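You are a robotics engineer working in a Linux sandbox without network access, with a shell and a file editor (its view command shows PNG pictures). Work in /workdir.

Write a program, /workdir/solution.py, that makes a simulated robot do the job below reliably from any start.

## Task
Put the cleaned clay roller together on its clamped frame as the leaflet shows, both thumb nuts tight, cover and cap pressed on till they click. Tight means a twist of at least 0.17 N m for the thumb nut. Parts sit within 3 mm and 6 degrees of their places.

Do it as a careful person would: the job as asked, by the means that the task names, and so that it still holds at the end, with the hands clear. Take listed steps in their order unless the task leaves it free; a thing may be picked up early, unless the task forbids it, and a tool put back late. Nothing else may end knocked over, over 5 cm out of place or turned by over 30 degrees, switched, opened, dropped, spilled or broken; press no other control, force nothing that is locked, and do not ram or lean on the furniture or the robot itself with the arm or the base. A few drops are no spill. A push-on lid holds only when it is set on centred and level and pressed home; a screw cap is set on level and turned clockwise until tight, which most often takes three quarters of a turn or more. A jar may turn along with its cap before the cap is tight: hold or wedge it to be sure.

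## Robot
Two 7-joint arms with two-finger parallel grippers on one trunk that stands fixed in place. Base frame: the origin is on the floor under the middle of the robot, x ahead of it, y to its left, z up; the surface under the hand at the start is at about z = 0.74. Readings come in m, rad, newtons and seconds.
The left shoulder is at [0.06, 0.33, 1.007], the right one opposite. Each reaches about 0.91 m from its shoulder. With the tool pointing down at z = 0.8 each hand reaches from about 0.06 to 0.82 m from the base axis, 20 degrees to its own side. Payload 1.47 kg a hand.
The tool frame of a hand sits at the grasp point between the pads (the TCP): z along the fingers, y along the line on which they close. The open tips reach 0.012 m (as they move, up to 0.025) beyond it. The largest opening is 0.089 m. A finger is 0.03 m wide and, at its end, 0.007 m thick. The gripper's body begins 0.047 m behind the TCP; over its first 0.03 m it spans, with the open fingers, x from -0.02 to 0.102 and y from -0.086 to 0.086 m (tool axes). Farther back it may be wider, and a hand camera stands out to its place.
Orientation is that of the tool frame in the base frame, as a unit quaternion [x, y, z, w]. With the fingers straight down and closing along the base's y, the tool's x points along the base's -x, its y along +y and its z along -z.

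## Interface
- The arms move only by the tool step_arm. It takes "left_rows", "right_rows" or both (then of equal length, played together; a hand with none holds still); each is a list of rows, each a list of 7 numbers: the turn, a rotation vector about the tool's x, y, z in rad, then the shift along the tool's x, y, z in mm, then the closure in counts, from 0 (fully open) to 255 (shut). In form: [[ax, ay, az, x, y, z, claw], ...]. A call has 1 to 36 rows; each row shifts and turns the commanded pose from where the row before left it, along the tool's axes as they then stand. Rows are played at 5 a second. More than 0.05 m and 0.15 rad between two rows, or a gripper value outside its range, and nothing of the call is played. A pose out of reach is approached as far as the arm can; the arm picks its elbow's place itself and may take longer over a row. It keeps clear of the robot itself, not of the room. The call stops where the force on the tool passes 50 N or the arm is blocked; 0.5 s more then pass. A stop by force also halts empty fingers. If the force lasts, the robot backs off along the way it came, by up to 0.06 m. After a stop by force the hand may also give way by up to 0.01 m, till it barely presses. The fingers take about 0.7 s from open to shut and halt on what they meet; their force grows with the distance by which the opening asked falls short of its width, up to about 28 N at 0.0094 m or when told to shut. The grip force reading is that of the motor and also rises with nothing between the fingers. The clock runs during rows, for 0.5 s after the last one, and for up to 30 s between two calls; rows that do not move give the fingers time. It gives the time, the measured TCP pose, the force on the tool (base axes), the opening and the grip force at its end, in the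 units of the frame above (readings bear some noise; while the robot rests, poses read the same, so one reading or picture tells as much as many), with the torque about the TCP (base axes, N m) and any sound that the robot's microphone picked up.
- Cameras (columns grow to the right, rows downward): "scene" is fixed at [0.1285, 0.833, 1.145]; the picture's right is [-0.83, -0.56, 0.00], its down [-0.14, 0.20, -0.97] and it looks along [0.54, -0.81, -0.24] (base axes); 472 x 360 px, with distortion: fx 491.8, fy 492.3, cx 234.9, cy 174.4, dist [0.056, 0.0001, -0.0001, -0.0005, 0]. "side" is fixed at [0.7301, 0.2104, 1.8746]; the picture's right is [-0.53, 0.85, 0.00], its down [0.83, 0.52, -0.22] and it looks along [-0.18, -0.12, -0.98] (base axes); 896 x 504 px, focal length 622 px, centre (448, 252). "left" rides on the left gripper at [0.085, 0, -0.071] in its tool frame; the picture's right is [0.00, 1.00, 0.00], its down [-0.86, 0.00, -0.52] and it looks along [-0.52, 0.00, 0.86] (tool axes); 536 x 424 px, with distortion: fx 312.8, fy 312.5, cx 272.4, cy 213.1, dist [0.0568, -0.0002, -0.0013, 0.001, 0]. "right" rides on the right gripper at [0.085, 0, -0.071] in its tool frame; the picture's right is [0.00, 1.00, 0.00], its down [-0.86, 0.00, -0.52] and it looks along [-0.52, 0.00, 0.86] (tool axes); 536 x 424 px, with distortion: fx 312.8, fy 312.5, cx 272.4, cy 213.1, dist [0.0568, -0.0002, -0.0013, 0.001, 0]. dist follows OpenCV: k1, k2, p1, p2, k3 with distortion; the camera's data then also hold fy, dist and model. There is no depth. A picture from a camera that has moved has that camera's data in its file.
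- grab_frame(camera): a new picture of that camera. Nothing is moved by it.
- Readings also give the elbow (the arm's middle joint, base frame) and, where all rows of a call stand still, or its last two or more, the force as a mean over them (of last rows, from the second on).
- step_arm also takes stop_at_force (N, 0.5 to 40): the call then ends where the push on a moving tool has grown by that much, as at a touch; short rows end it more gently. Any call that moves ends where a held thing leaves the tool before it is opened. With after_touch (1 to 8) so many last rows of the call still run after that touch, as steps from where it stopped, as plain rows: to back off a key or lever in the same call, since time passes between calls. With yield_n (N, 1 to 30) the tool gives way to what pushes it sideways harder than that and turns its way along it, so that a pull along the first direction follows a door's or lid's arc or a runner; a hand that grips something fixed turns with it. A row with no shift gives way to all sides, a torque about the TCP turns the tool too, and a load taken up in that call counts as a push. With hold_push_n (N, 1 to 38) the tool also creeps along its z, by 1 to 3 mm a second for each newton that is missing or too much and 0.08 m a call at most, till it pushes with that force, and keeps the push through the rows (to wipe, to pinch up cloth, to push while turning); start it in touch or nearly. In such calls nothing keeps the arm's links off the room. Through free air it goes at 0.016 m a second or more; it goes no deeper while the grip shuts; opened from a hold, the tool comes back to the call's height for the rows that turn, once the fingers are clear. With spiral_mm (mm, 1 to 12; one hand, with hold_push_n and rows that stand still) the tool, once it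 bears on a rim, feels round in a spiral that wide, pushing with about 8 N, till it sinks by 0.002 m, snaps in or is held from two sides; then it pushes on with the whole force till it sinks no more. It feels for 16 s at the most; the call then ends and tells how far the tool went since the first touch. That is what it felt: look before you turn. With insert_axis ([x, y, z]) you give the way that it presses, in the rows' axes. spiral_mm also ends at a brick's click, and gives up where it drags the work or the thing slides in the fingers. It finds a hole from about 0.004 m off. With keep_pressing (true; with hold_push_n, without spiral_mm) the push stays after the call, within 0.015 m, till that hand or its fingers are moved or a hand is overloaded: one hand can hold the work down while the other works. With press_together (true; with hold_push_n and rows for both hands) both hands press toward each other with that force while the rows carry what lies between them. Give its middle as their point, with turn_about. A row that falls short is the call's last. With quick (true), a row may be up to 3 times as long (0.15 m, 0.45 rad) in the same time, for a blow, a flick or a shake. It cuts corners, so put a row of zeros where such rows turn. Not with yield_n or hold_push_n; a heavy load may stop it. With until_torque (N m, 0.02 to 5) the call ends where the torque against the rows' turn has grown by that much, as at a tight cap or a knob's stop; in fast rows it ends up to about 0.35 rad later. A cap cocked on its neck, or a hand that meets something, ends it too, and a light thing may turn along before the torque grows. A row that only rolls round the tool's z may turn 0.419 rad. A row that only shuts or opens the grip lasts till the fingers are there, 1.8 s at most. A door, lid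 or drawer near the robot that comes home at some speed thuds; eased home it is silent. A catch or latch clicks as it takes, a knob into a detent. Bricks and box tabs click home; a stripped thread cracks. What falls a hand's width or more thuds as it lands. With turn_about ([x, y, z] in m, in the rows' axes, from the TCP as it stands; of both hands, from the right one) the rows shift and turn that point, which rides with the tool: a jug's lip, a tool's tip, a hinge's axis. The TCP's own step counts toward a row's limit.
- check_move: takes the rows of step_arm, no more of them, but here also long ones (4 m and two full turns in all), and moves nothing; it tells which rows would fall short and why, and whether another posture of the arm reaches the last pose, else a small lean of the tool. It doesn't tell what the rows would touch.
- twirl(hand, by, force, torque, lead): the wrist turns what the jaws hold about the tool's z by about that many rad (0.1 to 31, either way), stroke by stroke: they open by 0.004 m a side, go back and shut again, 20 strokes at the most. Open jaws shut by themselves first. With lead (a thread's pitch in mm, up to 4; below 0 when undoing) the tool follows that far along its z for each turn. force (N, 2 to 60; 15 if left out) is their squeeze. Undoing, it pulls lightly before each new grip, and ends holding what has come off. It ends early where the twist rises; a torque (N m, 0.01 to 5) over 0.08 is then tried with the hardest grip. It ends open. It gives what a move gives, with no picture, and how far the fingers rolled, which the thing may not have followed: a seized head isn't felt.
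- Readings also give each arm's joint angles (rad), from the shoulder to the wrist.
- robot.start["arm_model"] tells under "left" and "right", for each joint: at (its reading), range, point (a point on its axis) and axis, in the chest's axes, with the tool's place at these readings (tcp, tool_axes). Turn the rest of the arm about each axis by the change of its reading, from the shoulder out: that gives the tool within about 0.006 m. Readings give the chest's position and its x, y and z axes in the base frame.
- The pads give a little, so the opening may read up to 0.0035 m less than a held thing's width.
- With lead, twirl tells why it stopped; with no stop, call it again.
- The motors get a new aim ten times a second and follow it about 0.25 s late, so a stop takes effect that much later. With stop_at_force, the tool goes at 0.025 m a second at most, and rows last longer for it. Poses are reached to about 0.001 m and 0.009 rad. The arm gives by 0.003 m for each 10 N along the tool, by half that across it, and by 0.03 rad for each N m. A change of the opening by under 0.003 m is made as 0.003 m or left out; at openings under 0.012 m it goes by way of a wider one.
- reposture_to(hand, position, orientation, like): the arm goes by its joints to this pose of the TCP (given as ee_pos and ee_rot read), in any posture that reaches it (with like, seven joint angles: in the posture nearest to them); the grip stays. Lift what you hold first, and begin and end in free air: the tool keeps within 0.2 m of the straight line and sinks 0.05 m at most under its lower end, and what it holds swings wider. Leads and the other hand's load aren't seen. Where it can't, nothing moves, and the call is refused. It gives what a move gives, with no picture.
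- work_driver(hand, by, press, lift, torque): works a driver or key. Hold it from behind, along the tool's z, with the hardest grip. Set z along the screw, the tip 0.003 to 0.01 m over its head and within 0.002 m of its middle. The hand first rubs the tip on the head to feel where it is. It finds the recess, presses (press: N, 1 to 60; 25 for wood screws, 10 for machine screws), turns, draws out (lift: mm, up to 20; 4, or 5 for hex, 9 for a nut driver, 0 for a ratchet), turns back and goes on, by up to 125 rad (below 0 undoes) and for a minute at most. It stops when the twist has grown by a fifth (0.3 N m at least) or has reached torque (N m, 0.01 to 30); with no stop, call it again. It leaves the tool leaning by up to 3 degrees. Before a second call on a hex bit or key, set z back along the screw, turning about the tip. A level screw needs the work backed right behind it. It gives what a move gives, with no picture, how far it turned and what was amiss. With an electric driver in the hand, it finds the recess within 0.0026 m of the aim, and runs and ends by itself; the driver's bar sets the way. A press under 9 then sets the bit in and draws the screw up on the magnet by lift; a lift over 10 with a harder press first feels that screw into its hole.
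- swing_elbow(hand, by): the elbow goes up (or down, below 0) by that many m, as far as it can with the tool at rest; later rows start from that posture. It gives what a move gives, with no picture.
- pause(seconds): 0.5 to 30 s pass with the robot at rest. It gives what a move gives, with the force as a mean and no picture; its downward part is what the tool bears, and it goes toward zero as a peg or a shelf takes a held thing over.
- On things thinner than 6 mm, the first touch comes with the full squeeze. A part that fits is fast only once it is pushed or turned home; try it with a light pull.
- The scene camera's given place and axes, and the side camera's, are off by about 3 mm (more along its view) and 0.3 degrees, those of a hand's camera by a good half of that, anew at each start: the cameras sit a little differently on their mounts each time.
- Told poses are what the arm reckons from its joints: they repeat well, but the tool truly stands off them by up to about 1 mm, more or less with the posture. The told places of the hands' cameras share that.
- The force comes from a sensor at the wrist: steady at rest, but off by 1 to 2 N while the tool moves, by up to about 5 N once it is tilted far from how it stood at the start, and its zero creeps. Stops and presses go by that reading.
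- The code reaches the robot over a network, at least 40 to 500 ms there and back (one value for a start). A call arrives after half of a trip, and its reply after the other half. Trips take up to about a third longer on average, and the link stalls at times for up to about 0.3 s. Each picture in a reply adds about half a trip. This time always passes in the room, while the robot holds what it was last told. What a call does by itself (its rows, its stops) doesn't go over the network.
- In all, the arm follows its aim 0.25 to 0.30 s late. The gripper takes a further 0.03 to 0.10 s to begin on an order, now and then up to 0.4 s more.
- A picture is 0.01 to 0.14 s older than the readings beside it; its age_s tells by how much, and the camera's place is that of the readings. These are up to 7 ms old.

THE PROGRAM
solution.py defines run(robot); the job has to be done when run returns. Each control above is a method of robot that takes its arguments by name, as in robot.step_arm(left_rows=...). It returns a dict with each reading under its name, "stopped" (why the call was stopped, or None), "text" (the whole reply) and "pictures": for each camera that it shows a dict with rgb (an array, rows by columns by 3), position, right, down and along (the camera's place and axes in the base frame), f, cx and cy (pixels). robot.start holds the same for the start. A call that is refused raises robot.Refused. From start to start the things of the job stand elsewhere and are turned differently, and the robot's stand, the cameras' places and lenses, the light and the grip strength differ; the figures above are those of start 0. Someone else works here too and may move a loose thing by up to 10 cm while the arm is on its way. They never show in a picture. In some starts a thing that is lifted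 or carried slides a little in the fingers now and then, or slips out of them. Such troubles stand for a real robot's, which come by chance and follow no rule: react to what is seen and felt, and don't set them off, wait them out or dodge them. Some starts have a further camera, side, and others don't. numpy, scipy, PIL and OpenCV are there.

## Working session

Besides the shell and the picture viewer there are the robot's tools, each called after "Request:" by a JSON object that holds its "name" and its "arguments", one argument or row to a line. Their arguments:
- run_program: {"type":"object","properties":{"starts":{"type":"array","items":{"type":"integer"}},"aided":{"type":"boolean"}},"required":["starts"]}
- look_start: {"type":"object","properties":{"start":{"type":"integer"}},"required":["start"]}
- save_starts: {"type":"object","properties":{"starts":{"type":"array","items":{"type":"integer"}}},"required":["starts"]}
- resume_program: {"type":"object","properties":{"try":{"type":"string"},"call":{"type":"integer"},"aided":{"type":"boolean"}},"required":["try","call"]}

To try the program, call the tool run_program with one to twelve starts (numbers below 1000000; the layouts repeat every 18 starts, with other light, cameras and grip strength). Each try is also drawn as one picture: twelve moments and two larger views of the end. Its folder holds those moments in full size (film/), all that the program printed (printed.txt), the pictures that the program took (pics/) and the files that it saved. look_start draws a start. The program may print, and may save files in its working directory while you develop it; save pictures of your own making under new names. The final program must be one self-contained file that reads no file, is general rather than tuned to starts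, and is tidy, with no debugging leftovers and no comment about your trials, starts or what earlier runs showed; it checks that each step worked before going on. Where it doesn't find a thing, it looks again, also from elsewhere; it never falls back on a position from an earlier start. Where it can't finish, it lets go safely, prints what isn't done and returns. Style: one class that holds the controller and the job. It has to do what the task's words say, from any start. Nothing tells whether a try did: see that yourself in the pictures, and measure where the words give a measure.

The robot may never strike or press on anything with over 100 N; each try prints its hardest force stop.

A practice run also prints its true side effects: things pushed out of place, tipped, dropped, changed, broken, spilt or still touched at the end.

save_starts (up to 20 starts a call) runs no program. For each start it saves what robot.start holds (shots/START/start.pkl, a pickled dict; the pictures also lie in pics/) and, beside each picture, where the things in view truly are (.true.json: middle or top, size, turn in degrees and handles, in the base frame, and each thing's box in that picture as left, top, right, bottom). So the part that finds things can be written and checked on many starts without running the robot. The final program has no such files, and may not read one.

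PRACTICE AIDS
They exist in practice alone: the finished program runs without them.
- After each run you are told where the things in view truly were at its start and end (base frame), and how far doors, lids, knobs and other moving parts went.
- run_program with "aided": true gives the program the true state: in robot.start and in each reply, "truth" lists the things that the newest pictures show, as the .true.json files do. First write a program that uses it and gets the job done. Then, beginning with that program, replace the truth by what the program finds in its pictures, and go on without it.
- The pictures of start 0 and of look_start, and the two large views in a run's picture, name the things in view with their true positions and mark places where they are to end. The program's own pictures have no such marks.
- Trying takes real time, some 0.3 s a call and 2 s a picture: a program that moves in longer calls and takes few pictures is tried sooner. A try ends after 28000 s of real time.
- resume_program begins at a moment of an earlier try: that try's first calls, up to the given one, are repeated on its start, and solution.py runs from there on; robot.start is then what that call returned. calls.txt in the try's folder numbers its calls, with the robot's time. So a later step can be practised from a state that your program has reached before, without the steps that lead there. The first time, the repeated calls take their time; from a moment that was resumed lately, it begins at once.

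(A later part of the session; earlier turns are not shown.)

```bash
cd /workdir && cat src/a_head.py src/b_solid.py src/c_parts.py
```

```text
"""Assembles the clay roller on its clamped frame, in the order of the leaflet.

The hand cameras find each part by fitting a model of its edges to their pictures.
Grasps and paths are planned against these models and the arms' reach, and every
part is set in by feel and checked before the next one is fetched.

Lengths are in mm, angles in degrees unless named otherwise, poses are 4 x 4 matrices.
"""
import contextlib
import functools
import itertools
import re

import cv2
import numpy as np
from scipy.optimize import least_squares
from scipy.spatial.transform import Rotation

X, Y, Z = np.eye(3)


class Record:
    """A bundle of named values."""

    def __init__(self, **values):
        vars(self).update(values)


# ---------------------------------------------------------------- poses

def shift(x=0.0, y=0.0, z=0.0):
    pose = np.eye(4)
    pose[:3, 3] = x, y, z
    return pose


def turn(axis, degrees):
    pose = np.eye(4)
    pose[:3, :3] = cv2.Rodrigues(np.radians(degrees) * np.asarray(axis, float))[0]
    return pose


def inverse(pose):
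    result = np.eye(4)
    result[:3, :3] = pose[:3, :3].T
    result[:3, 3] = -pose[:3, :3].T @ pose[:3, 3]
    return result


def apply(pose, points):
    return np.asarray(points, float) @ pose[:3, :3].T + pose[:3, 3]


def unit(vectors):
    vectors = np.asarray(vectors, float)
    return vectors / np.maximum(np.linalg.norm(vectors, axis=-1, keepdims=True), 1e-12)


def nudged(pose, twist, centre):
    """The pose turned about centre by twist[3:] (degrees) and shifted by twist[:3]."""
    return shift(*(centre + twist[:3])) @ turn(twist[3:], 1) @ shift(*-centre) @ pose


def spin_between(a, b):
    """Rotation vector (rad, in the axes of a) that turns pose a into pose b."""
    return Rotation.from_matrix(a[:3, :3].T @ b[:3, :3]).as_rotvec()


def angle_between(a, b):
    return np.degrees(np.linalg.norm(spin_between(a, b)))


def distance(a, b):
    return np.linalg.norm(a[:3, 3] - b[:3, 3])


def apart(model, a, b):
    """How far the model's centre moves from one pose to the other."""
    return np.linalg.norm(apply(a, model.centre) - apply(b, model.centre))


def blend(a, b, share):
    pose = a @ turn(spin_between(a, b), np.degrees(share))
    pose[:3, 3] = a[:3, 3] + share * (b[:3, 3] - a[:3, 3])
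    return pose


def heading(pose):
    return np.degrees(np.arctan2(pose[1, 0], pose[0, 0]))


def lean(pose):
    return np.degrees(np.arccos(np.clip(pose[2, 2], -1, 1)))


def wrapped(degrees, period=360):
    return (degrees + period / 2) % period - period / 2


def downward(yaw=0.0, pitch=0.0):
    """Tool axes with the fingers down, then pitched away from the camera and turned by yaw."""
    return turn(Z, yaw) @ turn(Y, 180 - pitch)


# ---------------------------------------------------------------- solid models

def ring(corners, start=0.0):
    angles = np.radians(start) + np.arange(corners) * 2 * np.pi / corners
    return np.c_[np.cos(angles), np.sin(angles)]


def oblong(length, width, radius=0.0):
    """Outline of a rectangle with rounded corners."""
    arc = ring(24)[:7 if radius else 1] * radius
    points = []
    for quarter, (sx, sy) in enumerate(((1, 1), (-1, 1), (-1, -1), (1, -1))):
        centre = sx * (length / 2 - radius), sy * (width / 2 - radius)
        points += list(arc @ turn(Z, 90 * quarter)[:2, :2].T + centre)
    return np.array(points)


def solid(outline, profile, colour=None, at=(0, 0)):
    """An outline stacked along z by a profile of (scale, z); without a colour it is a hole."""
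    outline = np.asarray(outline, float)
    dense = np.concatenate([np.linspace(a, b, 40, endpoint=False)
                            for a, b in zip(outline, np.roll(outline, -1, 0))])
    angles = np.linspace(-np.pi, np.pi, 1441)
    radii = np.interp(angles, np.arctan2(dense[:, 1], dense[:, 0]), np.hypot(*dense.T),
                      period=2 * np.pi)
    return Record(outline=outline, profile=np.array(profile, float), colour=colour,
                  at=np.array(at, float), radii=radii)


def turned(profile, colour=None, at=(0, 0)):
    return solid(ring(40), profile, colour, at)


def slab(outline, bottom, top, colour=None, at=(0, 0)):
    return solid(outline, [(1, bottom), (1, top)], colour, at)


def within(body, points):
    scale, height = body.profile.T
    result = (points[:, 2] > height[0]) & (points[:, 2] < height[-1])
    x, y = (points[result, :2] - body.at).T
    rim = body.radii[np.rint((np.arctan2(y, x) + np.pi) * 720 / np.pi).astype(int)]
    result[result] = np.hypot(x, y) < rim * np.interp(points[result, 2], height, scale)
    return result


def inside(solids, points):
    flat = points.reshape(-1, 3)
    filled = np.zeros(len(flat), bool)
    for body in solids:
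        if body.colour:
            filled |= within(body, flat)
    for body in solids:
        if not body.colour:
            filled[filled] = ~within(body, flat[filled])
    return filled.reshape(points.shape[:-1])


def edges_of(body, spacing):
    """Rows of (point, direction, normal on one side, normal on the other) along all edges."""
    rings = np.array([np.c_[body.outline * scale + body.at, np.full(len(body.outline), z)]
                      for scale, z in body.profile])
    along = np.roll(rings, -1, 1) - rings
    rise = np.diff(rings + along / 2, axis=0)
    faces = unit(np.cross(along[:-1] + along[1:], rise)) * (1 if body.colour else -1)
    caps = np.tile(Z, (1, len(body.outline), 1))
    stacked = np.concatenate([-caps, faces, caps])
    level = np.stack([rings, along, stacked[:-1], stacked[1:]], -2).reshape(-1, 4, 3)
    upright = np.stack([rings[:-1], np.diff(rings, axis=0), np.roll(faces, 1, 1), faces], -2)
    lines = np.concatenate([level, upright.reshape(-1, 4, 3)])
    lengths = np.linalg.norm(lines[:, 1], axis=1)
    counts = np.ceil(lengths / spacing).astype(int)
    rows = np.repeat(lines, counts, axis=0)
    rows[:, 0] += rows[:, 1] * np.concatenate([(np.arange(n) + 0.5) / n for n in counts if n])[:, None]
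    rows[:, 1] = unit(rows[:, 1])
    return rows


def thinned(points, spacing):
    return points[np.unique(np.floor(points / spacing), axis=0, return_index=True)[1]]


def build(solids, name, colour, symmetry, spacing=1.5, twins=(0,), stances=((0, 0),), bands=()):
    """A model: its edges, and a skin of surface points with their normals and colours. It repeats
    every symmetry degrees (0 if it is round), and looks much the same at the headings in twins."""
    edges = np.concatenate([edges_of(body, spacing) for body in solids])
    outward = unit(edges[:, 2] + edges[:, 3])
    edges = edges[~inside(solids, edges[:, 0] + 0.3 * outward)
                  & inside(solids, edges[:, 0] - 0.3 * outward)]
    low, high = edges[:, 0].min(0), edges[:, 0].max(0)
    axes = [np.linspace(a + 0.4, b - 0.4, int((b - a) / spacing) + 2) for a, b in zip(low, high)]
    grid = np.stack(np.meshgrid(*axes, indexing='ij'), -1).reshape(-1, 3)
    grid = grid[inside(solids, grid)]
    around = np.concatenate([np.eye(3), -np.eye(3)])
    bare = ~inside(solids, grid[:, None] + spacing * around)
    skin, normals = grid[bare.any(1)], unit(bare[bare.any(1)] @ around)
    colours = np.empty(len(skin), object)
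    for body in solids:
        if body.colour:
            colours[within(body, skin)] = body.colour
    sharp = np.sum(edges[:, 2] * edges[:, 3], 1) < 0.85
    cloud = thinned(np.concatenate([edges[:, 0], skin]), spacing)
    return Record(solids=solids, name=name, colour=colour, symmetry=symmetry, twins=twins, stances=stances,
                  bands=bands, edges=edges, sharp=sharp, skin=skin, normals=normals, colours=colours,
                  cloud=cloud, coarse=thinned(cloud, 6), low=low, high=high,
                  centre=(low + high) / 2, radius=np.linalg.norm(high - low) / 2)


# ---------------------------------------------------------------- the parts

TABLE = 740.0
FRONT, BACK = (51.1, -12.5), (51.1, 12.5)
RODS = (-58.2, -13.0), (-4.1, 13.0)
SQUARE = oblong(1, 1)


def cheek_outline():
    wide, narrow = oblong(152, 65.7, 7), oblong(152, 53.6, 7)
    taper = np.array([(28.6, 32.85), (15.8, 26.8)])
    return np.concatenate([wide[:7], taper, narrow[7:21], taper[::-1] * (1, -1), wide[21:]])


def teeth_outline():
    tooth = np.array([(9.7, -1.5), (14.3, -0.6), (14.3, 0.6), (9.7, 1.5)])
    return np.concatenate([tooth @ turn(Z, 30 * k)[:2, :2].T for k in range(12)])


def hole(radius, bottom, top, at=(0, 0)):
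    return turned([(radius, bottom), (radius, top)], None, at)


def band(width, bottom, top, spins=None, at=(0, 0)):
    """A stretch of a part that the pads can hold; spins lists the headings, if not all will do."""
    return Record(width=width, bottom=bottom, top=top, spins=spins, at=at)


def roller(name, length):
    return build([turned([(3.5, 0), (5, 2), (5, 15), (10.4, 15), (11, 15.6), (11, 113.4), (10.4, 114), (5, 114),
                          (5, 125)], 'steel'),
                  solid(SQUARE, [(7, 125), (7, length - 4), (3.6, length)], 'steel')],
                 name, 'steel', 90, 2.0, stances=[LYING], bands=[band(22, 96, 114), band(22, 60, 96)])


# A stance is a tilt and the heading of the side that the part is tipped onto.
UPRIGHT, LYING, INVERTED = (0, 0), (90, 0), (180, 0)

FRAME = build([slab(oblong(240, 119.5), 0.3, 11.3, 'wood'), slab(cheek_outline(), 11.3, 29.5, 'green')]
              + [hole(8, 18, 29.5, at) for at in (FRONT, BACK)]
              + [turned([(4, 29.5), (4, 162), (2.5, 165.5)], 'steel', at) for at in RODS]
              + [slab(oblong(34, 20), 11.3, 33.5, 'black', (u, 0)) for u in (-88.5, 88.5)]
              + [solid(ring(6, 30), [(6.1, 33.5), (6.1, 38.2)], 'steel', (u, 0)) for u in (-92, 92)],
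              'frame', 'green', 360, 2.5, twins=(0, 180))
BOARD = build([slab(oblong(195, 159.4), 0.3, 20.3, 'wood')], 'parts board', 'wood', 180, 3.5)
SHEET = build([slab(oblong(422, 304), -2, 0, 'paper', (0, 152))], 'leaflet', 'paper', 360, 5.0)
BUSH = build([turned([(7.1, 0), (7.1, 9.4), (9.55, 9.4), (9.55, 17)], 'brass'), hole(5.8, 0, 17)],
             'bush', 'brass', 0, stances=[UPRIGHT, INVERTED, (75, 0), LYING],
             bands=[band(19, 9.4, 17), band(14.2, 0, 9.4)])
LONG_ROLLER, SHORT_ROLLER = roller('long roller', 167), roller('short roller', 144)
TUBE = build([turned([(7.8, 0), (7.8, 108.6)], 'black'), hole(4.5, 0, 108.6)], 'spacer tube', 'black', 0, 2.0,
             stances=[UPRIGHT, LYING], bands=[band(15.6, 87, 108.6)])
PLATE = build([slab(cheek_outline(), 0.4, 11.2, 'green')]
              + [hole(5.7, 0.4, 11.2, at) for at in (FRONT, BACK)] + [hole(4.6, 0.4, 11.2, at) for at in RODS],
              'side plate', 'green', 360, 2.0, twins=(0, 180),
              bands=[band(width, 0, 12, (0, 180), (u, 0)) for width, u in ((54, -3), (54, -40), (66, 48))])
NUT = build([turned([(7.7, 0), (7.7, 5.2), (12.1, 5.2), (12.1, 16)], 'brass'), hole(4.9, 0, 16)],
            'thumb nut', 'brass', 0, stances=[UPRIGHT, INVERTED, LYING, (50, 0)], bands=[band(24.5, 5.2, 16)])
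GEAR = build([slab(teeth_outline(), 0, 6.3, 'ivory'), turned([(9, 6.3), (9, 15.8)], 'ivory'),
              slab(7.7 * SQUARE, 0, 15.8)], 'gear', 'ivory', 90, twins=(0, 30, 60),
             stances=[UPRIGHT, INVERTED, (119, 0)], bands=[band(18, 7, 16), band(28.4, 0, 6.3)])
COVER = build([slab(oblong(37, 62, 5), 0, 20.6, 'pink'), slab(oblong(33, 58, 3), 0, 18.4),
               hole(5.8, 18.3, 20.6, (0, -12.6))], 'cover', 'pink', 360, twins=(0, 180),
              stances=[UPRIGHT, INVERTED, (90, 90), (90, 270), LYING, (90, 180)],
              bands=[band(37, 7, 21, (90, 270)), band(62, 7, 21, (0, 180))])
CRANK = build([turned([(9.55, 0), (9.55, 9)], 'steel'), slab(oblong(63, 10), 0, 4.8, 'steel', (31.5, 0)),
               turned([(7.9, 4.8), (8.9, 7.5), (8.9, 38.5), (6, 42.8)], 'brown', (54, 0)), slab(8.2 * SQUARE, 0, 9)],
              'crank', 'brown', 360, stances=[UPRIGHT, LYING, (90, 180)],
              bands=[band(19, 0, 9, (0, 180)), band(17.8, 12, 38, at=(54, 0))])
CAP = build([turned([(8.9, 0), (8.9, 13.7), (6, 16.8)], 'black'), hole(5.5, 0, 14)],
            'cap', 'black', 0, stances=[UPRIGHT, INVERTED, LYING], bands=[band(18, 2, 14)])

# Where parts stand on the parts board, in its axes or in those turned by a half turn.
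SLOTS = {LONG_ROLLER: [(64.7, 50, 6)], SHORT_ROLLER: [(-2.2, 50, 6)], TUBE: [(-69.6, 50, 21), (-69.6, -50, 21)],
         BUSH: [(64.7, -50, 10.9), (-2.2, -50, 10.9)]}


def step(model, at, height, entry, yaw=0.0, fixing=None):
    """A part's seat on the frame, how far above it the part first engages, and what makes it fast.
    That sets how far the fingers may be skew to the part's axis."""
    return Record(model=model, seat=shift(*at, height) @ turn(Z, yaw), entry=entry, fixing=fixing,
                  skew={'thread': 0, 'click': 16}.get(fixing, 90))


LEAFLET = [step(BUSH, BACK, 21.5, 9, fixing='push'), step(BUSH, FRONT, 21.5, 9, fixing='push'),
           step(LONG_ROLLER, FRONT, 23, 15), step(SHORT_ROLLER, BACK, 23, 165, yaw=15),
           step(TUBE, RODS[1], 30, 136), step(TUBE, RODS[0], 30, 136),
           step(PLATE, (0, 0), 138.5, 51),
           step(NUT, RODS[1], 151, 15, fixing='thread'), step(NUT, RODS[0], 151, 15, fixing='thread'),
           step(GEAR, FRONT, 151, 39), step(GEAR, BACK, 151, 16, yaw=15),
           step(COVER, (FRONT[0], 0), 151, 39, fixing='click'),
           step(CRANK, FRONT, 172, 18),
           step(CAP, FRONT, 181, 9, fixing='click')]
UNSCREWED = 8.0  # how far above its seat a thumb nut meets the thread
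THREAD_TURNS = 25.0  # a thumb nut that gets tight in fewer radians is not down on the plate
```

```bash
cd /workdir && cat src/d_hand.py src/o_plan.py
```

```text
# ---------------------------------------------------------------- the hand

OPEN = 88.8
SLACK = 9.0  # the fingers open this much wider than the part
HOVER = 55.0  # the hand stops this far above a grasp to look
EASY = 6.0  # the cost of a grasp that needs no second thought
CAMERA_MOUNT = shift(85.0, 0, -70.5) @ turn(Y, -31.13) @ turn(Z, 90)
SIGHT = unit((-0.29, 0, 0.957))  # a line of sight, in tool axes, that passes well clear of the fingers


def tip_reach(opening):
    """How far the fingertips stand beyond the TCP; their linkage swings on a circle."""
    return np.sqrt(55.0 ** 2 - (opening / 2 - 8.9) ** 2) - 30.0


def hand_boxes(opening):
    """Boxes (low corner, high corner) in tool axes that enclose the hand; the pads come first."""
    w, tip = opening / 2, tip_reach(opening)
    finger = [((-16, w, tip - 40), (16, w + 7, tip)),
              ((-9, w + 7, tip - 42), (9, w + 13, tip - 10)),
              ((-15, min(w + 3, 16), -50), (15, w + 20, tip - 40)),
              ((-8, w + 20, tip - 60), (8, w + 34, tip - 46)),
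              ((-8, w + 20, tip - 100), (8, min(w + 53, 88), tip - 58))]
    boxes = []
    for (x0, y0, z0), (x1, y1, z1) in finger:
        boxes += [((x0, y0, z0), (x1, y1, z1)), ((x0, -y1, z0), (x1, -y0, z1))]
    boxes += [((-25, -55, -80), (34, 55, -46)), ((-32, -55, -120), (36, 55, -80)),
              ((-38, -55, -180), (38, 55, -120)), ((-59, -18, -121), (-30, 18, -79)),
              ((36, -6, -128), (76, 6, -94)), ((73, -16, -102), (113, 16, -64))]
    return np.array(boxes, float)


def cropped(points, low, high):
    for axis in (2, 0, 1):
        points = points.compress((points[:, axis] > low[axis]) & (points[:, axis] < high[axis]), 0)
    return points


def box_gaps(boxes, points):
    """Signed distance from each box (rows) to each point (columns)."""
    x, y, z = (np.maximum(boxes[:, :1, k] - points[:, k], points[:, k] - boxes[:, 1:, k]) for k in range(3))
    outside = np.sqrt(np.maximum(x, 0) ** 2 + np.maximum(y, 0) ** 2 + np.maximum(z, 0) ** 2)
    return outside + np.minimum(np.maximum(np.maximum(x, y), z), 0)


def hand_room(tool, opening, cloud, least):
    """Gaps (8 at most) from the fingers, their links and the hand's body to the table or the cloud,
    or None if one is under the least. Links and body need more room, so theirs are scaled down."""
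    boxes, gaps = hand_boxes(opening), []
    middles, halves = apply(tool, boxes.mean(1)), np.ptp(boxes, axis=1) @ np.abs(tool[:3, :3]).T / 2
    for group, scale in ((slice(0, 4), 1.0), (slice(4, 10), 2.0), (slice(10, None), 2.5)):
        low, high = (middles - halves)[group].min(0), (middles + halves)[group].max(0)
        near = cropped(cloud, low - 8 * scale, high + 8 * scale)
        near = cropped(apply(inverse(tool), near), boxes[group, 0].min(0) - 8 * scale,
                       boxes[group, 1].max(0) + 8 * scale)
        gaps.append(box_gaps(boxes[group], near).min(initial=low[2] - TABLE) / scale)
        if gaps[-1] < least:
            return None
    return np.minimum(gaps, 8.0)


def behind_boxes(boxes, eye, points):
    """Which points a box hides from the eye."""
    rays = points - eye
    spans = (boxes[:, :, None] - eye) / np.where(np.abs(rays) < 1e-9, 1e-9, rays)
    enter, leave = spans.min(1).max(2), spans.max(1).min(2)
    return ((enter < leave) & (enter > 0) & (enter < 1)).any(0)


@functools.cache
def holds(model):
    """The ways to hold this part, each with the tool's poses (in the part's axes) at its headings.
    A hold far from the part's axis counts as wholly skew, since a push would tip the part."""
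    found = []
    for rank, stretch in enumerate(model.bands):
        spine = np.linspace((*stretch.at, stretch.bottom), (*stretch.at, stretch.top), 30)
        tip, length = tip_reach(stretch.width), stretch.top - stretch.bottom
        spins = np.array(stretch.spins or range(0, 360, 15))
        axes = np.array([shift(*spine.mean(0)) @ turn(Z, spin) for spin in spins])
        for pitch, aside, depth in itertools.product(range(-165, 181, 15), (0, -5, 5, -10, 10),
                                                     (0, 1.5, 3, 4.5, 6, 9, 12)):
            grasps = axes @ downward(0, pitch) @ shift(-aside, 0, depth - tip)
            x, _, z = apply(inverse(grasps[0]), spine).T
            contact = length * np.mean((np.abs(x) < 14) & (z < tip - 0.3))
            if contact > 3 and box_gaps(hand_boxes(stretch.width + 4),
                                        apply(inverse(grasps[0]), model.cloud)).min() > 1.2:
                cost = rank + (aside / 10) ** 2 + 2 * (min(length, 16) / min(contact, 16) - 1) + 0.02 * depth
                skew = abs(pitch) + abs(aside) / 10 if abs(stretch.at[0]) < 10 else 180
                found.append(Record(width=stretch.width, spins=spins, grasps=grasps, cost=cost, skew=skew))
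    return found


def tilt_cost(tools):
    """A cost that rises as the fingers leave the vertical, or close along a slope."""
    slope, tilt = np.abs(tools[:, 2, 1]), np.degrees(np.arccos(np.clip(-tools[:, 2, 2], -1, 1)))
    return np.where((tilt < 63) & (slope < 0.35), 0.25 * (tilt / 15) ** 1.5 + 20 * slope ** 2, np.inf)


def best_leg(model, choices, source, target):
    """The best hand, hold and grasp to take a part from one station to another."""
    bounds = [hold.cost + sum(tilt_cost(station.pose @ hold.grasps).min() for station in (source, target))
              for hold in choices]
    best, tried = Record(cost=np.inf), 0
    for index in np.argsort(bounds):
        hold = choices[index]
        if bounds[index] >= best.cost or tried > 14:
            break
        if hold.cost + source.costs(hold).min() >= best.cost:
            continue
        costs = hold.cost + source.costs(hold)[:, :, None] + target.costs(hold)[:, None]
        costs[:, np.subtract.outer(hold.spins, hold.spins) % (model.symmetry or 15) != 0] = np.inf
        side, first, second = np.unravel_index(np.argmin(costs), costs.shape)
        tried += costs.min() < np.inf
        if costs.min() < best.cost:
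            best = Record(cost=costs.min(), hand=HANDS[side], width=hold.width, grasp=hold.grasps[first],
                          target=target.pose @ hold.grasps[second] @ inverse(hold.grasps[first]), final=target.final)
    return best


# ---------------------------------------------------------------- the arm

HANDS = 'left', 'right'
MIDDLE = np.array([430.0, 0, 0])  # of both arms' reach
ARM_LENGTH, WRIST_BACK, WRIST_ASIDE = 649.0, 247.0, 76.0


def wrist_of(shoulder, tool):
    """The wrist's centre, and the twist of its last joint (0 with the camera facing away)."""
    flange = tool[:3, 3] - WRIST_BACK * tool[:3, 2]
    away = unit((flange - shoulder) @ tool[:3, :3] * (1, 1, 0))
    return flange - WRIST_ASIDE * tool[:3, :3] @ away, -np.degrees(np.arctan2(away[1], away[0]))


def tool_at(shoulder, position, axis, twist):
    """The tool's pose at this position, pointing along axis, with that twist of the wrist."""
    across = unit(np.cross(axis, position - shoulder))
    pose = shift(*position)
    pose[:3, :3] = np.c_[np.cross(across, axis), across, axis]
    return pose @ turn(Z, twist)


def strain(shoulder, tool):
    """A cost that rises toward the limits of the arm's reach and of its wrist."""
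    wrist, twist = wrist_of(shoulder, tool)
    slack = ARM_LENGTH - np.linalg.norm(wrist - shoulder)
    if not 6 < slack < 500 or abs(twist) > 166:
        return np.inf
    return (max(45 - slack, slack - 430, 0) / 25) ** 2 + (max(abs(twist) - 130, 0) / 25) ** 2


def arm_room(shoulder, tool, cloud):
    """The gap between the cloud and the wrist or the forearm, taken at its lowest."""
    wrist = wrist_of(shoulder, tool)[0]
    spine = np.r_[np.linspace(tool[:3, 3] - 190 * tool[:3, 2], tool[:3, 3] - WRIST_BACK * tool[:3, 2], 2),
                  np.linspace(wrist, (wrist + shoulder) / 2, 7)]
    high = cloud[cloud[:, 2] > spine[:, 2].min() - 80]
    return np.linalg.norm(high - spine[:, None], axis=2).min(initial=spine[:, 2].min() - TABLE) - 55


def eased(path, stride=45.0):
    """Poses along path(0 to 1), one for each row, starting and ending gently."""
    fine = [path(share) for share in np.linspace(0, 1, 13)]
    effort = 12 * max(max(distance(a, b) / stride, angle_between(a, b) / 7.5) for a, b in zip(fine, fine[1:]))
    return [path(s * s * (3 - 2 * s)) for s in np.linspace(0, 1, int(1.5 * effort) + 3)[1:]]


def straight(start, goal, stride=45.0):
    return eased(lambda share: blend(start, goal, share), stride)


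def rows_along(poses, claw):
    return [[*map(float, spin_between(a, b)), *map(float, apply(inverse(a), b[:3, 3])), claw]
            for a, b in zip(poses, poses[1:])]

    # ------------------------------------------------------------ planning

    def station(self, part, pose, lift, coming=(), final=False):
        """A place to take or put the part, with the costs (hands by headings) of each hold there."""
        cloud = np.concatenate([self.obstacles(part), *(apply(self.frame.pose @ step.seat, step.model.cloud)
                                                        for step in coming)])
        cloud = cloud[np.linalg.norm(cloud[:, :2] - pose[:2, 3], axis=1) < 330]
        shoulders = [self.shoulders[hand] for hand in HANDS]

        @functools.cache
        def costs(hold):
            tools = pose @ hold.grasps
            table = np.tile(tilt_cost(tools), (2, 1))
            for hand, tool in self.mishaps:
                if np.hypot(*(tool - pose)[:2, 3]) < 90:
                    table[HANDS.index(hand)] += EASY * np.exp(-2 * np.sum((tools - tool)[:, :3, :3] ** 2, (1, 2)))
            for tool, column in zip(tools, table.T):
                if column.min() < np.inf:
                    column += [max(strain(shoulder, shift(z=z) @ tool) for z in (0, lift)) for shoulder in shoulders]
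                if column.min() < np.inf:
                    gaps = hand_room(tool, hold.width + SLACK, cloud, 1.2)
                    column += np.inf if gaps is None else np.sum(4 / gaps - 0.5)
                if column.min() < np.inf:
                    column[[arm_room(shoulder, tool, cloud) < 15 for shoulder in shoulders]] = np.inf
            return table

        return Record(pose=pose, costs=costs, final=final)

    def free_spots(self, part):
        """A few roomy spots on the bare table, near the middle."""
        free = np.uint8(self.bare & (height_map(self.others(part)) < 1))
        room = MAP_CELL * cv2.distanceTransform(free, cv2.DIST_L2, 3) - part.model.radius
        points = map_points(0).reshape(-1, 3)[room.ravel() > 15]
        merits = np.minimum(room[room > 15], 70) - 0.15 * np.linalg.norm(points - MIDDLE, axis=1)
        spots = []
        while len(points) and len(spots) < 3:
            spots.append(points[np.argmax(merits)])
            apart = np.linalg.norm(points - spots[-1], axis=1) > 130
            points, merits = points[apart], merits[apart]
        return spots

    def stopovers(self, part):
        """Poses on the table, no further from upright than the part is now: as set down, and once at rest."""
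        model, tilt = part.model, lean(part.pose)
        for spot, stance in itertools.product(self.free_spots(part), sorted(model.stances)):
            if stance[0] < tilt + 40:
                for yaw in range(0, 360 if stance[0] or tilt > 45 else model.symmetry or 1, 45):
                    yield [shift(*spot) @ turn(Z, yaw) @ resting(model, way)
                           for way in (tipped(model, stance) if stance[0] < tilt - 45 else stance, stance)]

    def plan(self, part, step, direct=True):
        """The next leg of the part's way: to its seat or, if that is awkward, to a stopover. None if it can't be held."""
        model = part.model
        seating = [hold for hold in holds(model) if hold.skew <= step.skew]
        source = self.station(part, part.pose, HOVER)
        seat = self.station(part, self.frame.pose @ step.seat, step.entry + 20, final=True)
        best = best_leg(model, seating if direct else [], source, seat)
        least = best.cost - EASY / 2
        for down, rest in self.stopovers(part) if best.cost > EASY else ():
            leg = best_leg(model, holds(model), source, self.station(part, down, HOVER))
            if leg.cost < least:
                onward = best_leg(model, seating, self.station(part, rest, HOVER), seat)
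                if leg.cost + min(onward.cost, 100 + lean(rest)) < least:
                    best, least, leg.rest = leg, leg.cost + min(onward.cost, 100 + lean(rest)), rest
                if max(leg.cost, onward.cost) < EASY:
                    break
        return best if best.cost < np.inf else None

    def fingertip(self, part, spot, ways):
        """The best hand and pose to set the shut fingers on that spot of a part, and the best of the
        (cost, shift) ways to move them from there."""
        cloud, options = self.obstacles(part), []
        cloud = cloud[np.linalg.norm(cloud[:, :2] - spot[:2], axis=1) < 330]
        for yaw, pitch in itertools.product(range(0, 360, 15), (0, 20, -20, 40, -40)):
            tool = shift(*spot) @ downward(yaw, pitch) @ shift(-11 * np.sign(pitch), 0, -tip_reach(0))
            for cost, way in ways:
                tools = [shift(*share * way) @ tool for share in (0, 0.5, 1)]
                gaps = [hand_room(pose, 0, cloud, 1.5) for pose in tools]
                if all(gap is not None for gap in gaps):
                    cost += abs(pitch) / 20 + np.sum(4 / np.min(gaps, 0))
                    options += [(cost + max(strain(shoulder, pose) for pose in (*tools, shift(z=30) @ tool)),
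                                 hand, tool, way)
                                for hand, shoulder in self.shoulders.items() if arm_room(shoulder, tool, cloud) > 15]
        cost, *best = min(options, key=lambda option: option[0], default=[np.inf])
        if cost == np.inf:
            raise self.give_up_on(part, 'it is out of reach')
        return best

    def ways_out(self, part):
        """A few (cost, shift) ways to slide a part to where it has more room."""
        points = apply(part.pose, part.model.coarse)
        cloud = self.obstacles(part, detail='coarse')
        cloud = cropped(cloud, points.min(0) + (-110, -110, 4), points.max(0) + 110)
        ways = []
        for way in 35 * np.c_[ring(12), np.zeros(12)]:
            gaps = [np.linalg.norm(points[:, None, :2] + share * way[:2] - cloud[:, :2], axis=2).min(initial=70)
                    for share in (0, 0.3, 0.6, 1)]
            inward = unit((MIDDLE - points.mean(0)) * (1, 1, 0)) @ way
            ways.append((2 * max(min(gaps[0], 6) - min(gaps), 0) - gaps[-1] / 5 - inward / 35, way))
        return sorted(ways, key=lambda pair: pair[0])[:3]

    def gets_walled_in(self, part, step):
        """Whether the part will be hard to reach once the steps before its own are done."""
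        now, later = (best_leg(part.model, holds(part.model), station, station).cost
                      for station in (self.station(part, part.pose, HOVER, coming)
                                      for coming in ((), LEAFLET[:LEAFLET.index(step)])))
        return later > now + 2 * EASY
```

```bash
cd /workdir && cat src/m_move.py src/q_job.py
```

```text
# ---------------------------------------------------------------- the robot at work

class Setback(Exception):
    """A step didn't work out as planned."""


class RollerAssembly:
    """Moves the two arms, keeps track of the things on the table, and does the job.

    A thing is 'lost' until a picture shows it, and then 'seen'. After a surprise it is 'doubtful' until
    a look from several sides makes its pose 'certain'. Then it is 'held', and in the end 'fixed'."""

    def __init__(self, robot):
        self.robot = robot
        self.readings, self.clicks = dict(robot.start), 0
        self.things = [Record(model=model, pose=None, state='lost', seats=[], decoys=[], fast=False, hunts=0)
                       for model in (FRAME, BOARD, *(step.model for step in LEAFLET))]
        self.frame, self.board = self.things[:2]
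        self.frames = {}  # the frame's pose as each arm sees it
        self.clutter, self.bare = np.zeros((0, 3)), np.zeros(MAP_SHAPE, np.uint8)
        self.mishaps = []  # hands and poses of the tool that led to trouble in the present step
        self.claws = dict.fromkeys(HANDS, 0)
        self.loads = dict.fromkeys(HANDS)
        self.mounts = dict.fromkeys(HANDS, CAMERA_MOUNT)
        self.greys = dict.fromkeys(HANDS, np.array([0.0, 0.0, 5.0]))
        self.shoulders, self.wrist_senses, self.camera_offsets, self.rests = {}, {}, {}, {}
        for hand, side in zip(HANDS, (1, -1)):
            arm = robot.start['arm_model'][hand]
            self.shoulders[hand] = 1000 * np.add(robot.start['chest position'], arm['point'][1])
            self.wrist_senses[hand] = np.sign(np.dot(arm['axis'][6], arm['tool_axes'][2]))
            self.camera_offsets[hand] = (told_camera(robot.start['pictures'][hand])
                                         - self.tool(hand) @ CAMERA_MOUNT)[:3, 3]
            self.rests[hand] = tool_at(self.shoulders[hand], np.array([430, side * 620, 1060]), -Z, 0)

    # ------------------------------------------------------------ readings and moves

    def call(self, control, **arguments):
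        reply = getattr(self.robot, control)(**arguments)
        self.readings.update(reply)
        self.clicks += 'snap' in reply['text']
        return reply

    def tool(self, hand):
        pose = shift(*1000 * np.array(self.readings[hand + '_ee_pos']))
        pose[:3, :3] = Rotation.from_quat(self.readings[hand + '_ee_rot']).as_matrix()
        return pose

    def opening(self, hand):
        return 1000 * self.readings[hand + '_opening']

    def mishap(self, hand, tool, reason):
        """Notes a pose for later plans to keep away from, and gives the setback to raise."""
        self.mishaps.append((hand, tool))
        return Setback(reason)

    def play(self, hand, poses, **options):
        """Leads the tool through these poses; the reply tells whether it was stopped."""
        rows = rows_along([self.tool(hand), *poses], self.claws[hand])
        for first in range(0, len(rows), 36):
            reply = self.call('step_arm', **{hand + '_rows': rows[first:first + 36]}, **options)
            if reply['stopped']:
                break
        return reply

    def glide(self, hand, goal, stride=25.0, **options):
        return self.play(hand, straight(self.tool(hand), goal, stride) + [goal] * 2, **options)

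    def settle(self, hand, goal, tolerance=0.45):
        """Goes to a pose nearby, as exactly as the joints allow."""
        for _ in range(4):
            error = inverse(goal) @ self.tool(hand)
            if np.linalg.norm(error[:3, 3] * (1, 1, 0.6)) < tolerance and angle_between(error, np.eye(4)) < 0.3:
                return
            if self.glide(hand, goal)['stopped']:
                raise self.mishap(hand, goal, 'the hand was stopped')
            tolerance += 0.1

    def rise(self, hand, by):
        return self.glide(hand, shift(z=by) @ self.tool(hand), stride=10)

    def lower(self, hand, height, force=7.0):
        """Goes slowly down to that height or to a touch, and gives the way that is left."""
        tool = self.tool(hand)
        self.glide(hand, shift(z=height - tool[2, 3]) @ tool, stride=5, stop_at_force=force)
        return self.tool(hand)[2, 3] - height

    def push(self, hand, force, poses=None, **options):
        """Presses straight down with that force, standing still or going through these poses."""
        tool = self.tool(hand)
        return self.play(hand, poses or [tool] * 10, hold_push_n=force,
                         insert_axis=[*map(float, -tool[2, :3])], **options)

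    def set_opening(self, hand, opening):
        self.claws[hand] = int(np.clip(round((OPEN - opening) / 0.35), 0, 255))
        return self.call('step_arm', **{hand + '_rows': [[0] * 6 + [self.claws[hand]]]})

    def ready_fingers(self, hand, opening):
        """Sets the opening of the empty hand, after rising as far as it takes to have room for that."""
        tool, cloud = self.tool(hand), self.obstacles(detail='coarse')
        lift = next((z for z in range(0, 200, 15) if hand_room(shift(z=z) @ tool, opening, cloud, 3) is not None), 0)
        if lift:
            self.rise(hand, lift)
        self.set_opening(hand, opening)

    def in_reach(self, hand, poses):
        """Asks the robot whether the arm can follow these poses from its present posture."""
        picked = np.unique(np.linspace(0, len(poses) - 1, 36).round().astype(int))
        rows = rows_along([self.tool(hand), *(poses[k] for k in picked)], self.claws[hand])
        return 'fall short' not in self.robot.check_move(**{hand + '_rows': rows})['text']

    # ------------------------------------------------------------ paths

    def obstacles(self, *without, detail='cloud'):
        """Surface points of all that stands on the table."""
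        points = np.concatenate([self.clutter] + [apply(pose, getattr(model, detail))
                                                  for model, pose in self.others(*without)])
        return points[points[:, 2] > TABLE + 1.5]

    def passable(self, hand, tool, cloud):
        """Whether the arm and its load have room to spare at this pose of the tool."""
        shoulder, load = self.shoulders[hand], self.loads[hand]
        if np.linalg.norm(wrist_of(shoulder, tool)[0] - shoulder) > ARM_LENGTH - 4:
            return False
        if load:
            pose, model = tool @ inverse(load.grasp), load.model
            gaps = box_gaps(np.array([[model.low, model.high]]), apply(inverse(pose), cloud))
            if gaps.min(initial=apply(pose, model.coarse)[:, 2].min() - TABLE) < 14:
                return False
        return hand_room(tool, self.opening(hand), cloud, 7.5) is not None and arm_room(shoulder, tool, cloud) > 12

    def routes(self, hand, goal):
        """Clear ways to the goal, the lowest first: straight up, across in a bow, and straight down."""
        shoulder, start = self.shoulders[hand], self.tool(hand)
        joint = self.wrist_senses[hand] * np.degrees(self.readings[hand + '_joint angles'][6])
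        cloud = self.obstacles(detail='coarse')
        ends = [[lifted for lifted in (shift(z=z) @ pose for z in (0, 15, 35, 70, 110, 150, 190, 240, 300))
                 if self.passable(hand, lifted, cloud)] for pose in (start, goal)]
        choices = itertools.product(*ends, (0, 50, 110, 180), (0, 0.2, 0.4))
        for a, b, rise, draw in sorted(choices, key=lambda c: c[0][2, 3] + c[1][2, 3] + 1.5 * c[2] + 400 * c[3]):
            twists = joint + wrapped(wrist_of(shoulder, a)[1] - joint), wrist_of(shoulder, b)[1]

            def across(share):
                position = a[:3, 3] + share * (b[:3, 3] - a[:3, 3])
                position += np.sin(np.pi * share) * (rise * Z + draw * (shoulder - position) * (1, 1, 0))
                axis = unit(a[:3, 2] + share * (b[:3, 2] - a[:3, 2]))
                return tool_at(shoulder, position, axis, np.interp(share, (0, 1), twists))

            count = int((distance(a, b) + 2 * rise + 900 * draw + 2 * abs(twists[1] - twists[0])) / 14) + 3
            shares = sorted(np.linspace(0, 1, count)[1:-1], key=lambda share: (share * 61.8) % 1)
            if all(self.passable(hand, across(share), cloud) for share in shares):
                yield ((straight(start, a) if distance(start, a) else []) + eased(across)
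                       + (straight(b, goal) if distance(b, goal) else []))

    def travel(self, hand, goal, then=()):
        """Goes to the goal round the obstacles, in a posture that also reaches the poses after it."""
        other = HANDS[hand == 'left']
        if goal is not self.rests[hand] and not self.loads[other]:
            self.withdraw(other)
        for remedy in (None, self.raise_elbow, self.start_afresh):
            if remedy:
                remedy(hand)
            for poses in itertools.islice(self.routes(hand, goal), 3):
                if self.in_reach(hand, [*poses, *then]):
                    if self.play(hand, poses + [goal] * 2)['stopped'] or distance(self.tool(hand), goal) > 12:
                        raise self.mishap(hand, goal, 'the arm was stopped on its way')
                    return
        raise self.mishap(hand, goal, 'no way leads there')

    def withdraw(self, hand):
        if distance(self.tool(hand), self.rests[hand]) > 20:
            self.travel(hand, self.rests[hand])
            if abs(self.readings[hand + '_joint angles'][2]) > 0.7:
                self.start_afresh(hand)

    def raise_elbow(self, hand):
        with contextlib.suppress(self.robot.Refused):
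            self.call('swing_elbow', hand=hand, by=0.2)

    def start_afresh(self, hand):
        """Takes the arm to its resting place and into a plain posture, far from its joints' ends."""
        rest = self.rests[hand]
        if distance(self.tool(hand), rest) > 20:
            poses = next(self.routes(hand, rest), [])
            while len(poses) > 1 and not self.in_reach(hand, poses):
                poses = poses[:int(0.8 * len(poses))]
            self.play(hand, poses or [self.tool(hand)])
            self.glide(hand, shift(z=max(rest[2, 3] - self.tool(hand)[2, 3], 0)) @ self.tool(hand))
        with contextlib.suppress(self.robot.Refused):
            self.call('reposture_to', hand=hand, position=list(rest[:3, 3] / 1000),
                      orientation=list(Rotation.from_matrix(rest[:3, :3]).as_quat()),
                      like=[-0.65, 0.0, 0.0, 1.7, 0.0, 1.4, 0.0])

    # ------------------------------------------------------------ the job

    def spare(self, step):
        """The parts for this step that aren't fitted yet."""
        return [thing for thing in self.things if thing.model is step.model and thing.state != 'fixed']

    def take_on(self, part, step, direct):
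        """Does what comes next for a part: finds it, looks closer, frees it, or takes it one leg further."""
        if part.state == 'lost':
            self.search(part)
        if part.state == 'doubtful':
            self.scrutinise(part)
            if direct and (part.fast or not step.fixing) and at_seat(part.model, part.pose, part.seats[0]):
                part.state = 'fixed'
            return
        leg = self.plan(part, step, direct)
        if leg:
            self.pick(part, leg)
            if leg.final:
                self.install(part, step, leg)
            else:
                self.set_down(leg.hand, leg.target)
                if abs(lean(leg.target) - lean(leg.rest)) < 5:
                    part.state = 'seen'
                part.pose = leg.rest
        elif part.state == 'certain':
            self.drag_out(part)
        else:
            part.state = 'doubtful'

    def advance(self, part, step, direct=True):
        try:
            self.take_on(part, step, direct)
        except (Setback, self.robot.Refused) as trouble:
            print(f'The {step.model.name} needs another try: {trouble}.')
            self.free_hands()

    def fetch_early(self):
        """Brings forward the parts that the growing roller would wall in."""
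        for step in LEAFLET:
            for part in self.spare(step):
                for _ in range(10):
                    if part.pose is None or not self.gets_walled_in(part, step):
                        break
                    self.advance(part, step, direct=False)

    def accomplish(self, step):
        seat, self.mishaps = self.frame.pose @ step.seat, []
        part = min(self.spare(step), key=lambda thing: np.inf if thing.pose is None else distance(thing.pose, seat))
        part.seats = [seat]
        for _ in range(40):
            self.advance(part, step)
            if part.state == 'fixed':
                return
            if part.hunts > 2 and part.state == 'lost':
                break
        raise Setback(f'the {step.model.name} could not be fitted')

    def work(self):
        done = 0
        try:
            self.survey()
            self.fetch_early()
            for step in LEAFLET:
                self.accomplish(step)
                done += 1
            print('The clay roller is put together.')
        except (Setback, self.robot.Refused) as trouble:
            print(f'Stopped: {trouble}. Not fitted:', ', '.join(step.model.name for step in LEAFLET[done:]))
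        for hand in HANDS:
            with contextlib.suppress(Setback, self.robot.Refused):
                self.withdraw(hand)


def run(robot):
    RollerAssembly(robot).work()
```

```bash
cd /workdir && cat src/p_handle.py
```

```text
    # ------------------------------------------------------------ handling

    def recheck(self, part, shots):
        """Settles a part's pose from close by; a part that has moved or gone calls for a new plan."""
        model, others, expected, certain = part.model, self.others(part), part.pose, part.state == 'certain'
        if certain:
            pose = fit(model, expected, shots, (1, 1, 0.3, 0.5, 0.5, 0.5), others=others)[0]
            score = weigh(model, pose, shots[-1:], others)
        else:
            score, pose = examine(model, expected, shots[-1:], others, 5)
            pose = examine(model, pose, shots, others, 0)[1]
        area = apply(expected, model.centre), 110 + model.radius
        found = locate(model, shots[-1:], others, model.stances, area) if score < SURE else []
        rivals = [(merit, place) for merit, place in found
                  if merit > max(score + 0.15, LIKELY) and apart(model, place, expected) > 12 * certain]
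        if rivals or score < DOUBTFUL and not certain:
            part.pose, part.state = best_of(rivals)[1] if rivals else expected, 'doubtful'
            raise Setback('it is not where it was seen')
        if score > DOUBTFUL:
            part.pose = pose
        if apart(model, part.pose, expected) > 8 or angle_between(part.pose, expected) > 14:
            raise Setback('it lies otherwise than planned')

    def pick(self, part, leg):
        hand, model = leg.hand, part.model
        self.ready_fingers(hand, leg.width + SLACK)
        goal = part.pose @ leg.grasp
        hover = max(HOVER, apply(part.pose, model.cloud)[:, 2].max() + 40 - goal[2, 3])
        self.travel(hand, shift(z=hover) @ goal, then=[goal])
        shots = [self.snap(hand)]
        self.recheck(part, shots)
        self.glide(hand, shift(z=25) @ part.pose @ leg.grasp, stride=10, stop_at_force=7)
        shots.append(self.snap(hand))
        self.recheck(part, shots)
        goal, part.state, part.fast = part.pose @ leg.grasp, 'doubtful', False
        self.settle(hand, shift(z=22) @ goal)
        if self.lower(hand, goal[2, 3]) > 2:
            raise self.mishap(hand, goal, 'the fingers met something beside it')
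        self.settle(hand, goal, 0.6)
        offset = apply(inverse(self.tool(hand)), goal[:3, 3]) * (1, 0, 1)
        self.set_opening(hand, 0)
        if not -4 < self.opening(hand) - leg.width < 2:
            self.set_opening(hand, leg.width + SLACK)
            raise self.mishap(hand, goal, 'the fingers missed it')
        part.grasp, part.width, part.state = leg.grasp @ shift(*-offset), self.opening(hand), 'held'
        self.loads[hand] = part
        self.inspect_load(hand, carried=False)
        part.first_grasp = part.grasp
        self.rise(hand, 40)

    def holding(self, hand):
        return bool(self.loads[hand]) and self.claws[hand] > 250 and self.opening(hand) > 3

    def inspect_load(self, hand, carried=True):
        """Sees how the part sits in the fingers, and gives the picture. As long as it stands, its height
        is known; once it has been carried, it can only have slid up or down, or have swung."""
        part = self.loads[hand]
        shifted = abs(self.opening(hand) - part.width) > 2
        if shifted:
            self.call('pause', seconds=1)
        if not self.holding(hand):
            raise Setback('it has slipped out')
        model, shot = part.model, self.snap(hand)
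        pose, pivot, across = shot.tool @ inverse(part.grasp), part.grasp[:3, 3], shot.tool[:3, 1]
        level = unit(np.cross(across, Z))
        axes = np.c_[level, across, np.cross(level, across)]
        turns = (0.3, 1.2, 0.3) + 3 * bool(model.symmetry) * np.abs(pose[:3, 2] @ axes)
        spread = (0.3, 0.3, 1.5, *turns) if carried else (1.5, 0.5, 0.3, *turns)
        starts = [polish(model, shift(z=-drop) @ pose, [shot], (1, 0, 10, 0, 14, 0), axes=axes, pivot=pivot)
                  for drop in (0, 15, 30)[:carried + 2 * shifted]]
        if model is GEAR:
            starts += [pose @ turn(Z, yaw) for yaw in (-14, -7, 7, 14)]
        fits = [fit(model, start, [shot], spread, axes=axes, pivot=pivot) for start in (pose, *starts)]
        pose = max(fits, key=lambda pair: pair[1] + 0.08 * (pair is fits[0]))[0]
        part.grasp, part.width = inverse(pose) @ shot.tool, self.opening(hand)
        return shot

    def carry(self, hand, pose, height):
        """Takes the load to that height over a pose, making up for any slide, and gives a picture from there."""
        part = self.loads[hand]
        for attempt in range(3):
            if abs(self.opening(hand) - part.width) > 2:
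                self.inspect_load(hand)
            try:
                self.travel(hand, shift(z=height) @ pose @ part.grasp, then=[pose @ part.grasp])
            except Setback:
                if attempt == 2:
                    raise
            shot = self.inspect_load(hand)
            if distance(self.tool(hand), shift(z=height) @ pose @ part.grasp) < 15:
                return shot
        raise Setback('it keeps sliding')

    def release(self, hand):
        """Opens the fingers clear of the part's widest place near them, and draws back."""
        part, tool = self.loads[hand], self.tool(hand)
        near = cropped(apply(inverse(part.grasp), part.model.cloud), (-16, -25, -60), (16, 25, tip_reach(part.width) + 3))
        least, wide = part.width + SLACK + 1, 2 * np.abs(near[:, 1]).max(initial=0) + 7
        self.set_opening(hand, wide if wide > least and hand_room(tool, wide, self.obstacles(), 1) is not None else least)
        part.pose, part.state, self.loads[hand] = tool @ inverse(part.grasp), 'doubtful', None
        self.rise(hand, 35)

    def set_down(self, hand, pose):
        part = self.loads[hand]
        self.carry(hand, pose, 45)
        goal = pose @ part.grasp
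        self.settle(hand, shift(z=22) @ goal)
        if self.lower(hand, goal[2, 3] - 3, force=4) > 9:
            self.push(hand, 10, [self.tool(hand)] * 3, spiral_mm=6)
            self.lower(hand, goal[2, 3] - 3, force=4)
        self.release(hand)
        part.pose = pose

    def touch(self, part, spot, ways=((0, np.zeros(3)),)):
        """Sets the shut fingers on that spot of a part. Gives the hand, and the best of these ways to go on."""
        hand, tool, way = self.fingertip(part, spot, ways)
        self.ready_fingers(hand, 0)
        self.travel(hand, shift(z=35) @ tool, then=[tool, shift(*way) @ tool])
        self.settle(hand, shift(z=12) @ tool)
        if not 1 < self.lower(hand, tool[2, 3] - 9, force=4) < 15:
            raise Setback('the fingers did not come down on it')
        return hand, way

    def drag_out(self, part):
        """Slides a low part that can't be held where it lies toward the open, under the fingertips."""
        points, part.state = apply(part.pose, part.model.cloud), 'doubtful'
        if np.ptp(points[:, 2]) > 45:
            raise self.give_up_on(part, 'it is out of reach')
        top = points[points[:, 2] > points[:, 2].max() - 1.5]
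        hand, way = self.touch(part, top.mean(0), self.ways_out(part))
        self.glide(hand, shift(*way) @ self.tool(hand), stride=5, stop_at_force=12)
        self.rise(hand, 35)
        part.pose = shift(*0.7 * way) @ part.pose

    def free_hands(self):
        """Puts back what the hands hold, or notes that it has been lost."""
        for hand, part in self.loads.items():
            if self.holding(hand):
                with contextlib.suppress(Setback, self.robot.Refused):
                    self.set_down(hand, part.pose)
            if self.loads[hand]:
                if self.holding(hand):
                    self.lower(hand, TABLE)
                self.release(hand)
                part.state = 'lost'

    # ------------------------------------------------------------ fitting

    def slide_in(self, hand, step, seat):
        """Lowers the part onto its seat, feeling for the way where it catches. Tells whether it got there,
        which takes a touch at the right height, with or without the slide that the part was seen to make."""
        part = self.loads[hand]
        self.settle(hand, shift(z=step.entry + 4) @ seat @ part.grasp)
        low, high = sorted((seat @ grasp)[2, 3] + UNSCREWED * (step.fixing == 'thread')
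                           for grasp in (part.grasp, part.first_grasp))
        for attempt in range(5):
            if attempt % 2:
                self.push(hand, 12, [self.tool(hand)] * 3, spiral_mm=3 + attempt // 2)
            elif attempt and step.model.symmetry and step.model is not PLATE:
                tool, axis = self.tool(hand), (self.tool(hand) @ inverse(part.grasp))[:3, 3]
                swing = 12 * attempt if step.model is not COVER else 4
                self.push(hand, 6, [nudged(tool, np.r_[0, 0, 0, 0, 0, swing * np.sin(phase)], axis)
                                    for phase in np.linspace(0, 2 * np.pi, 36)])
            if not self.holding(hand):
                break
            left = self.lower(hand, low - 8)
            if self.tool(hand)[2, 3] < high + 2.3:
                return left > 3
        return False

    def screw_tight(self, hand):
        """Turns the nut down until it is tight; one that binds on its way is taken off again."""
        self.push(hand, 6)
        rolled = 0.0
        for _ in range(6):
            text = self.call('twirl', hand=hand, by=31, force=20, torque=0.24, lead=1.25)['text']
            rolled += float(re.search(r'rolled: (\S+)', text)[1])
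            if 'torque asked for' in text:
                break
        else:
            return False
        if rolled < THREAD_TURNS:
            for _ in range(int(rolled / 15) + 2):
                self.call('twirl', hand=hand, by=-31, force=40, torque=0.6, lead=-1.25)
                if self.opening(hand) < self.loads[hand].width + 3:
                    self.inspect_load(hand)
                    raise Setback('it binds on the thread')
        return rolled >= THREAD_TURNS

    def click_home(self, hand, clicks):
        """Presses ever harder, and tells whether the click was heard."""
        for force in (16, 24, 32):
            if self.clicks == clicks:
                self.push(hand, force)
        self.rise(hand, 4)
        return self.clicks > clicks

    def is_seated(self, hand, part, step, seat):
        """Looks whether the part sits where it belongs."""
        model, shot = part.model, self.snap(hand)
        others = neighbours(model, seat, self.others(part))
        spread = (1, 1, 0.7, 1, 1, 3 if model.symmetry else 0)
        fits = [fit(model, shift(z=z) @ seat, [shot], spread, others=others) for z in (0, 4, 8, step.entry)]
        part.pose, support = max(fits, key=lambda pair: pair[1] + 0.06 * (pair is fits[0]))
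        return at_seat(model, part.pose, seat) and credit(model, part.pose, [shot], support, others) > 0.2

    def install(self, part, step, leg):
        """Takes the held part to its seat, makes it fast, lets go and checks it."""
        hand, place, clicks = leg.hand, inverse(self.frame.pose) @ leg.target, self.clicks
        for _ in range(3):
            shot = self.carry(hand, self.frames[hand] @ place, step.entry + 22)
            seat = fit(FRAME, self.frames[hand], [shot], (1, 1, 0.3, 0.1, 0.1, 0.15),
                       others=[*self.others(self.frame), (part.model, shot.tool @ inverse(part.grasp))])[0] @ place
            if self.slide_in(hand, step, seat):
                break
        else:
            raise self.mishap(hand, seat @ part.grasp, 'it does not go in')
        if step.fixing == 'push':
            self.push(hand, 10)
        part.fast = (self.click_home(hand, clicks) if step.fixing == 'click'
                     else self.screw_tight(hand) if step.fixing == 'thread' else True)
        self.release(hand)
        seated = self.is_seated(hand, part, step, seat)
        if step.fixing == 'click' and not part.fast and distance(part.pose, seat) < 6:
            spot = apply(part.pose, (0, 7 * (part.model is COVER), part.model.high[2]))
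            part.fast = self.click_home(self.touch(part, spot)[0], clicks)
        if not part.fast or not seated and step.fixing not in ('click', 'thread'):
            raise Setback('it does not seem to be home')
        part.pose, part.state = self.frame.pose @ place, 'fixed'
```

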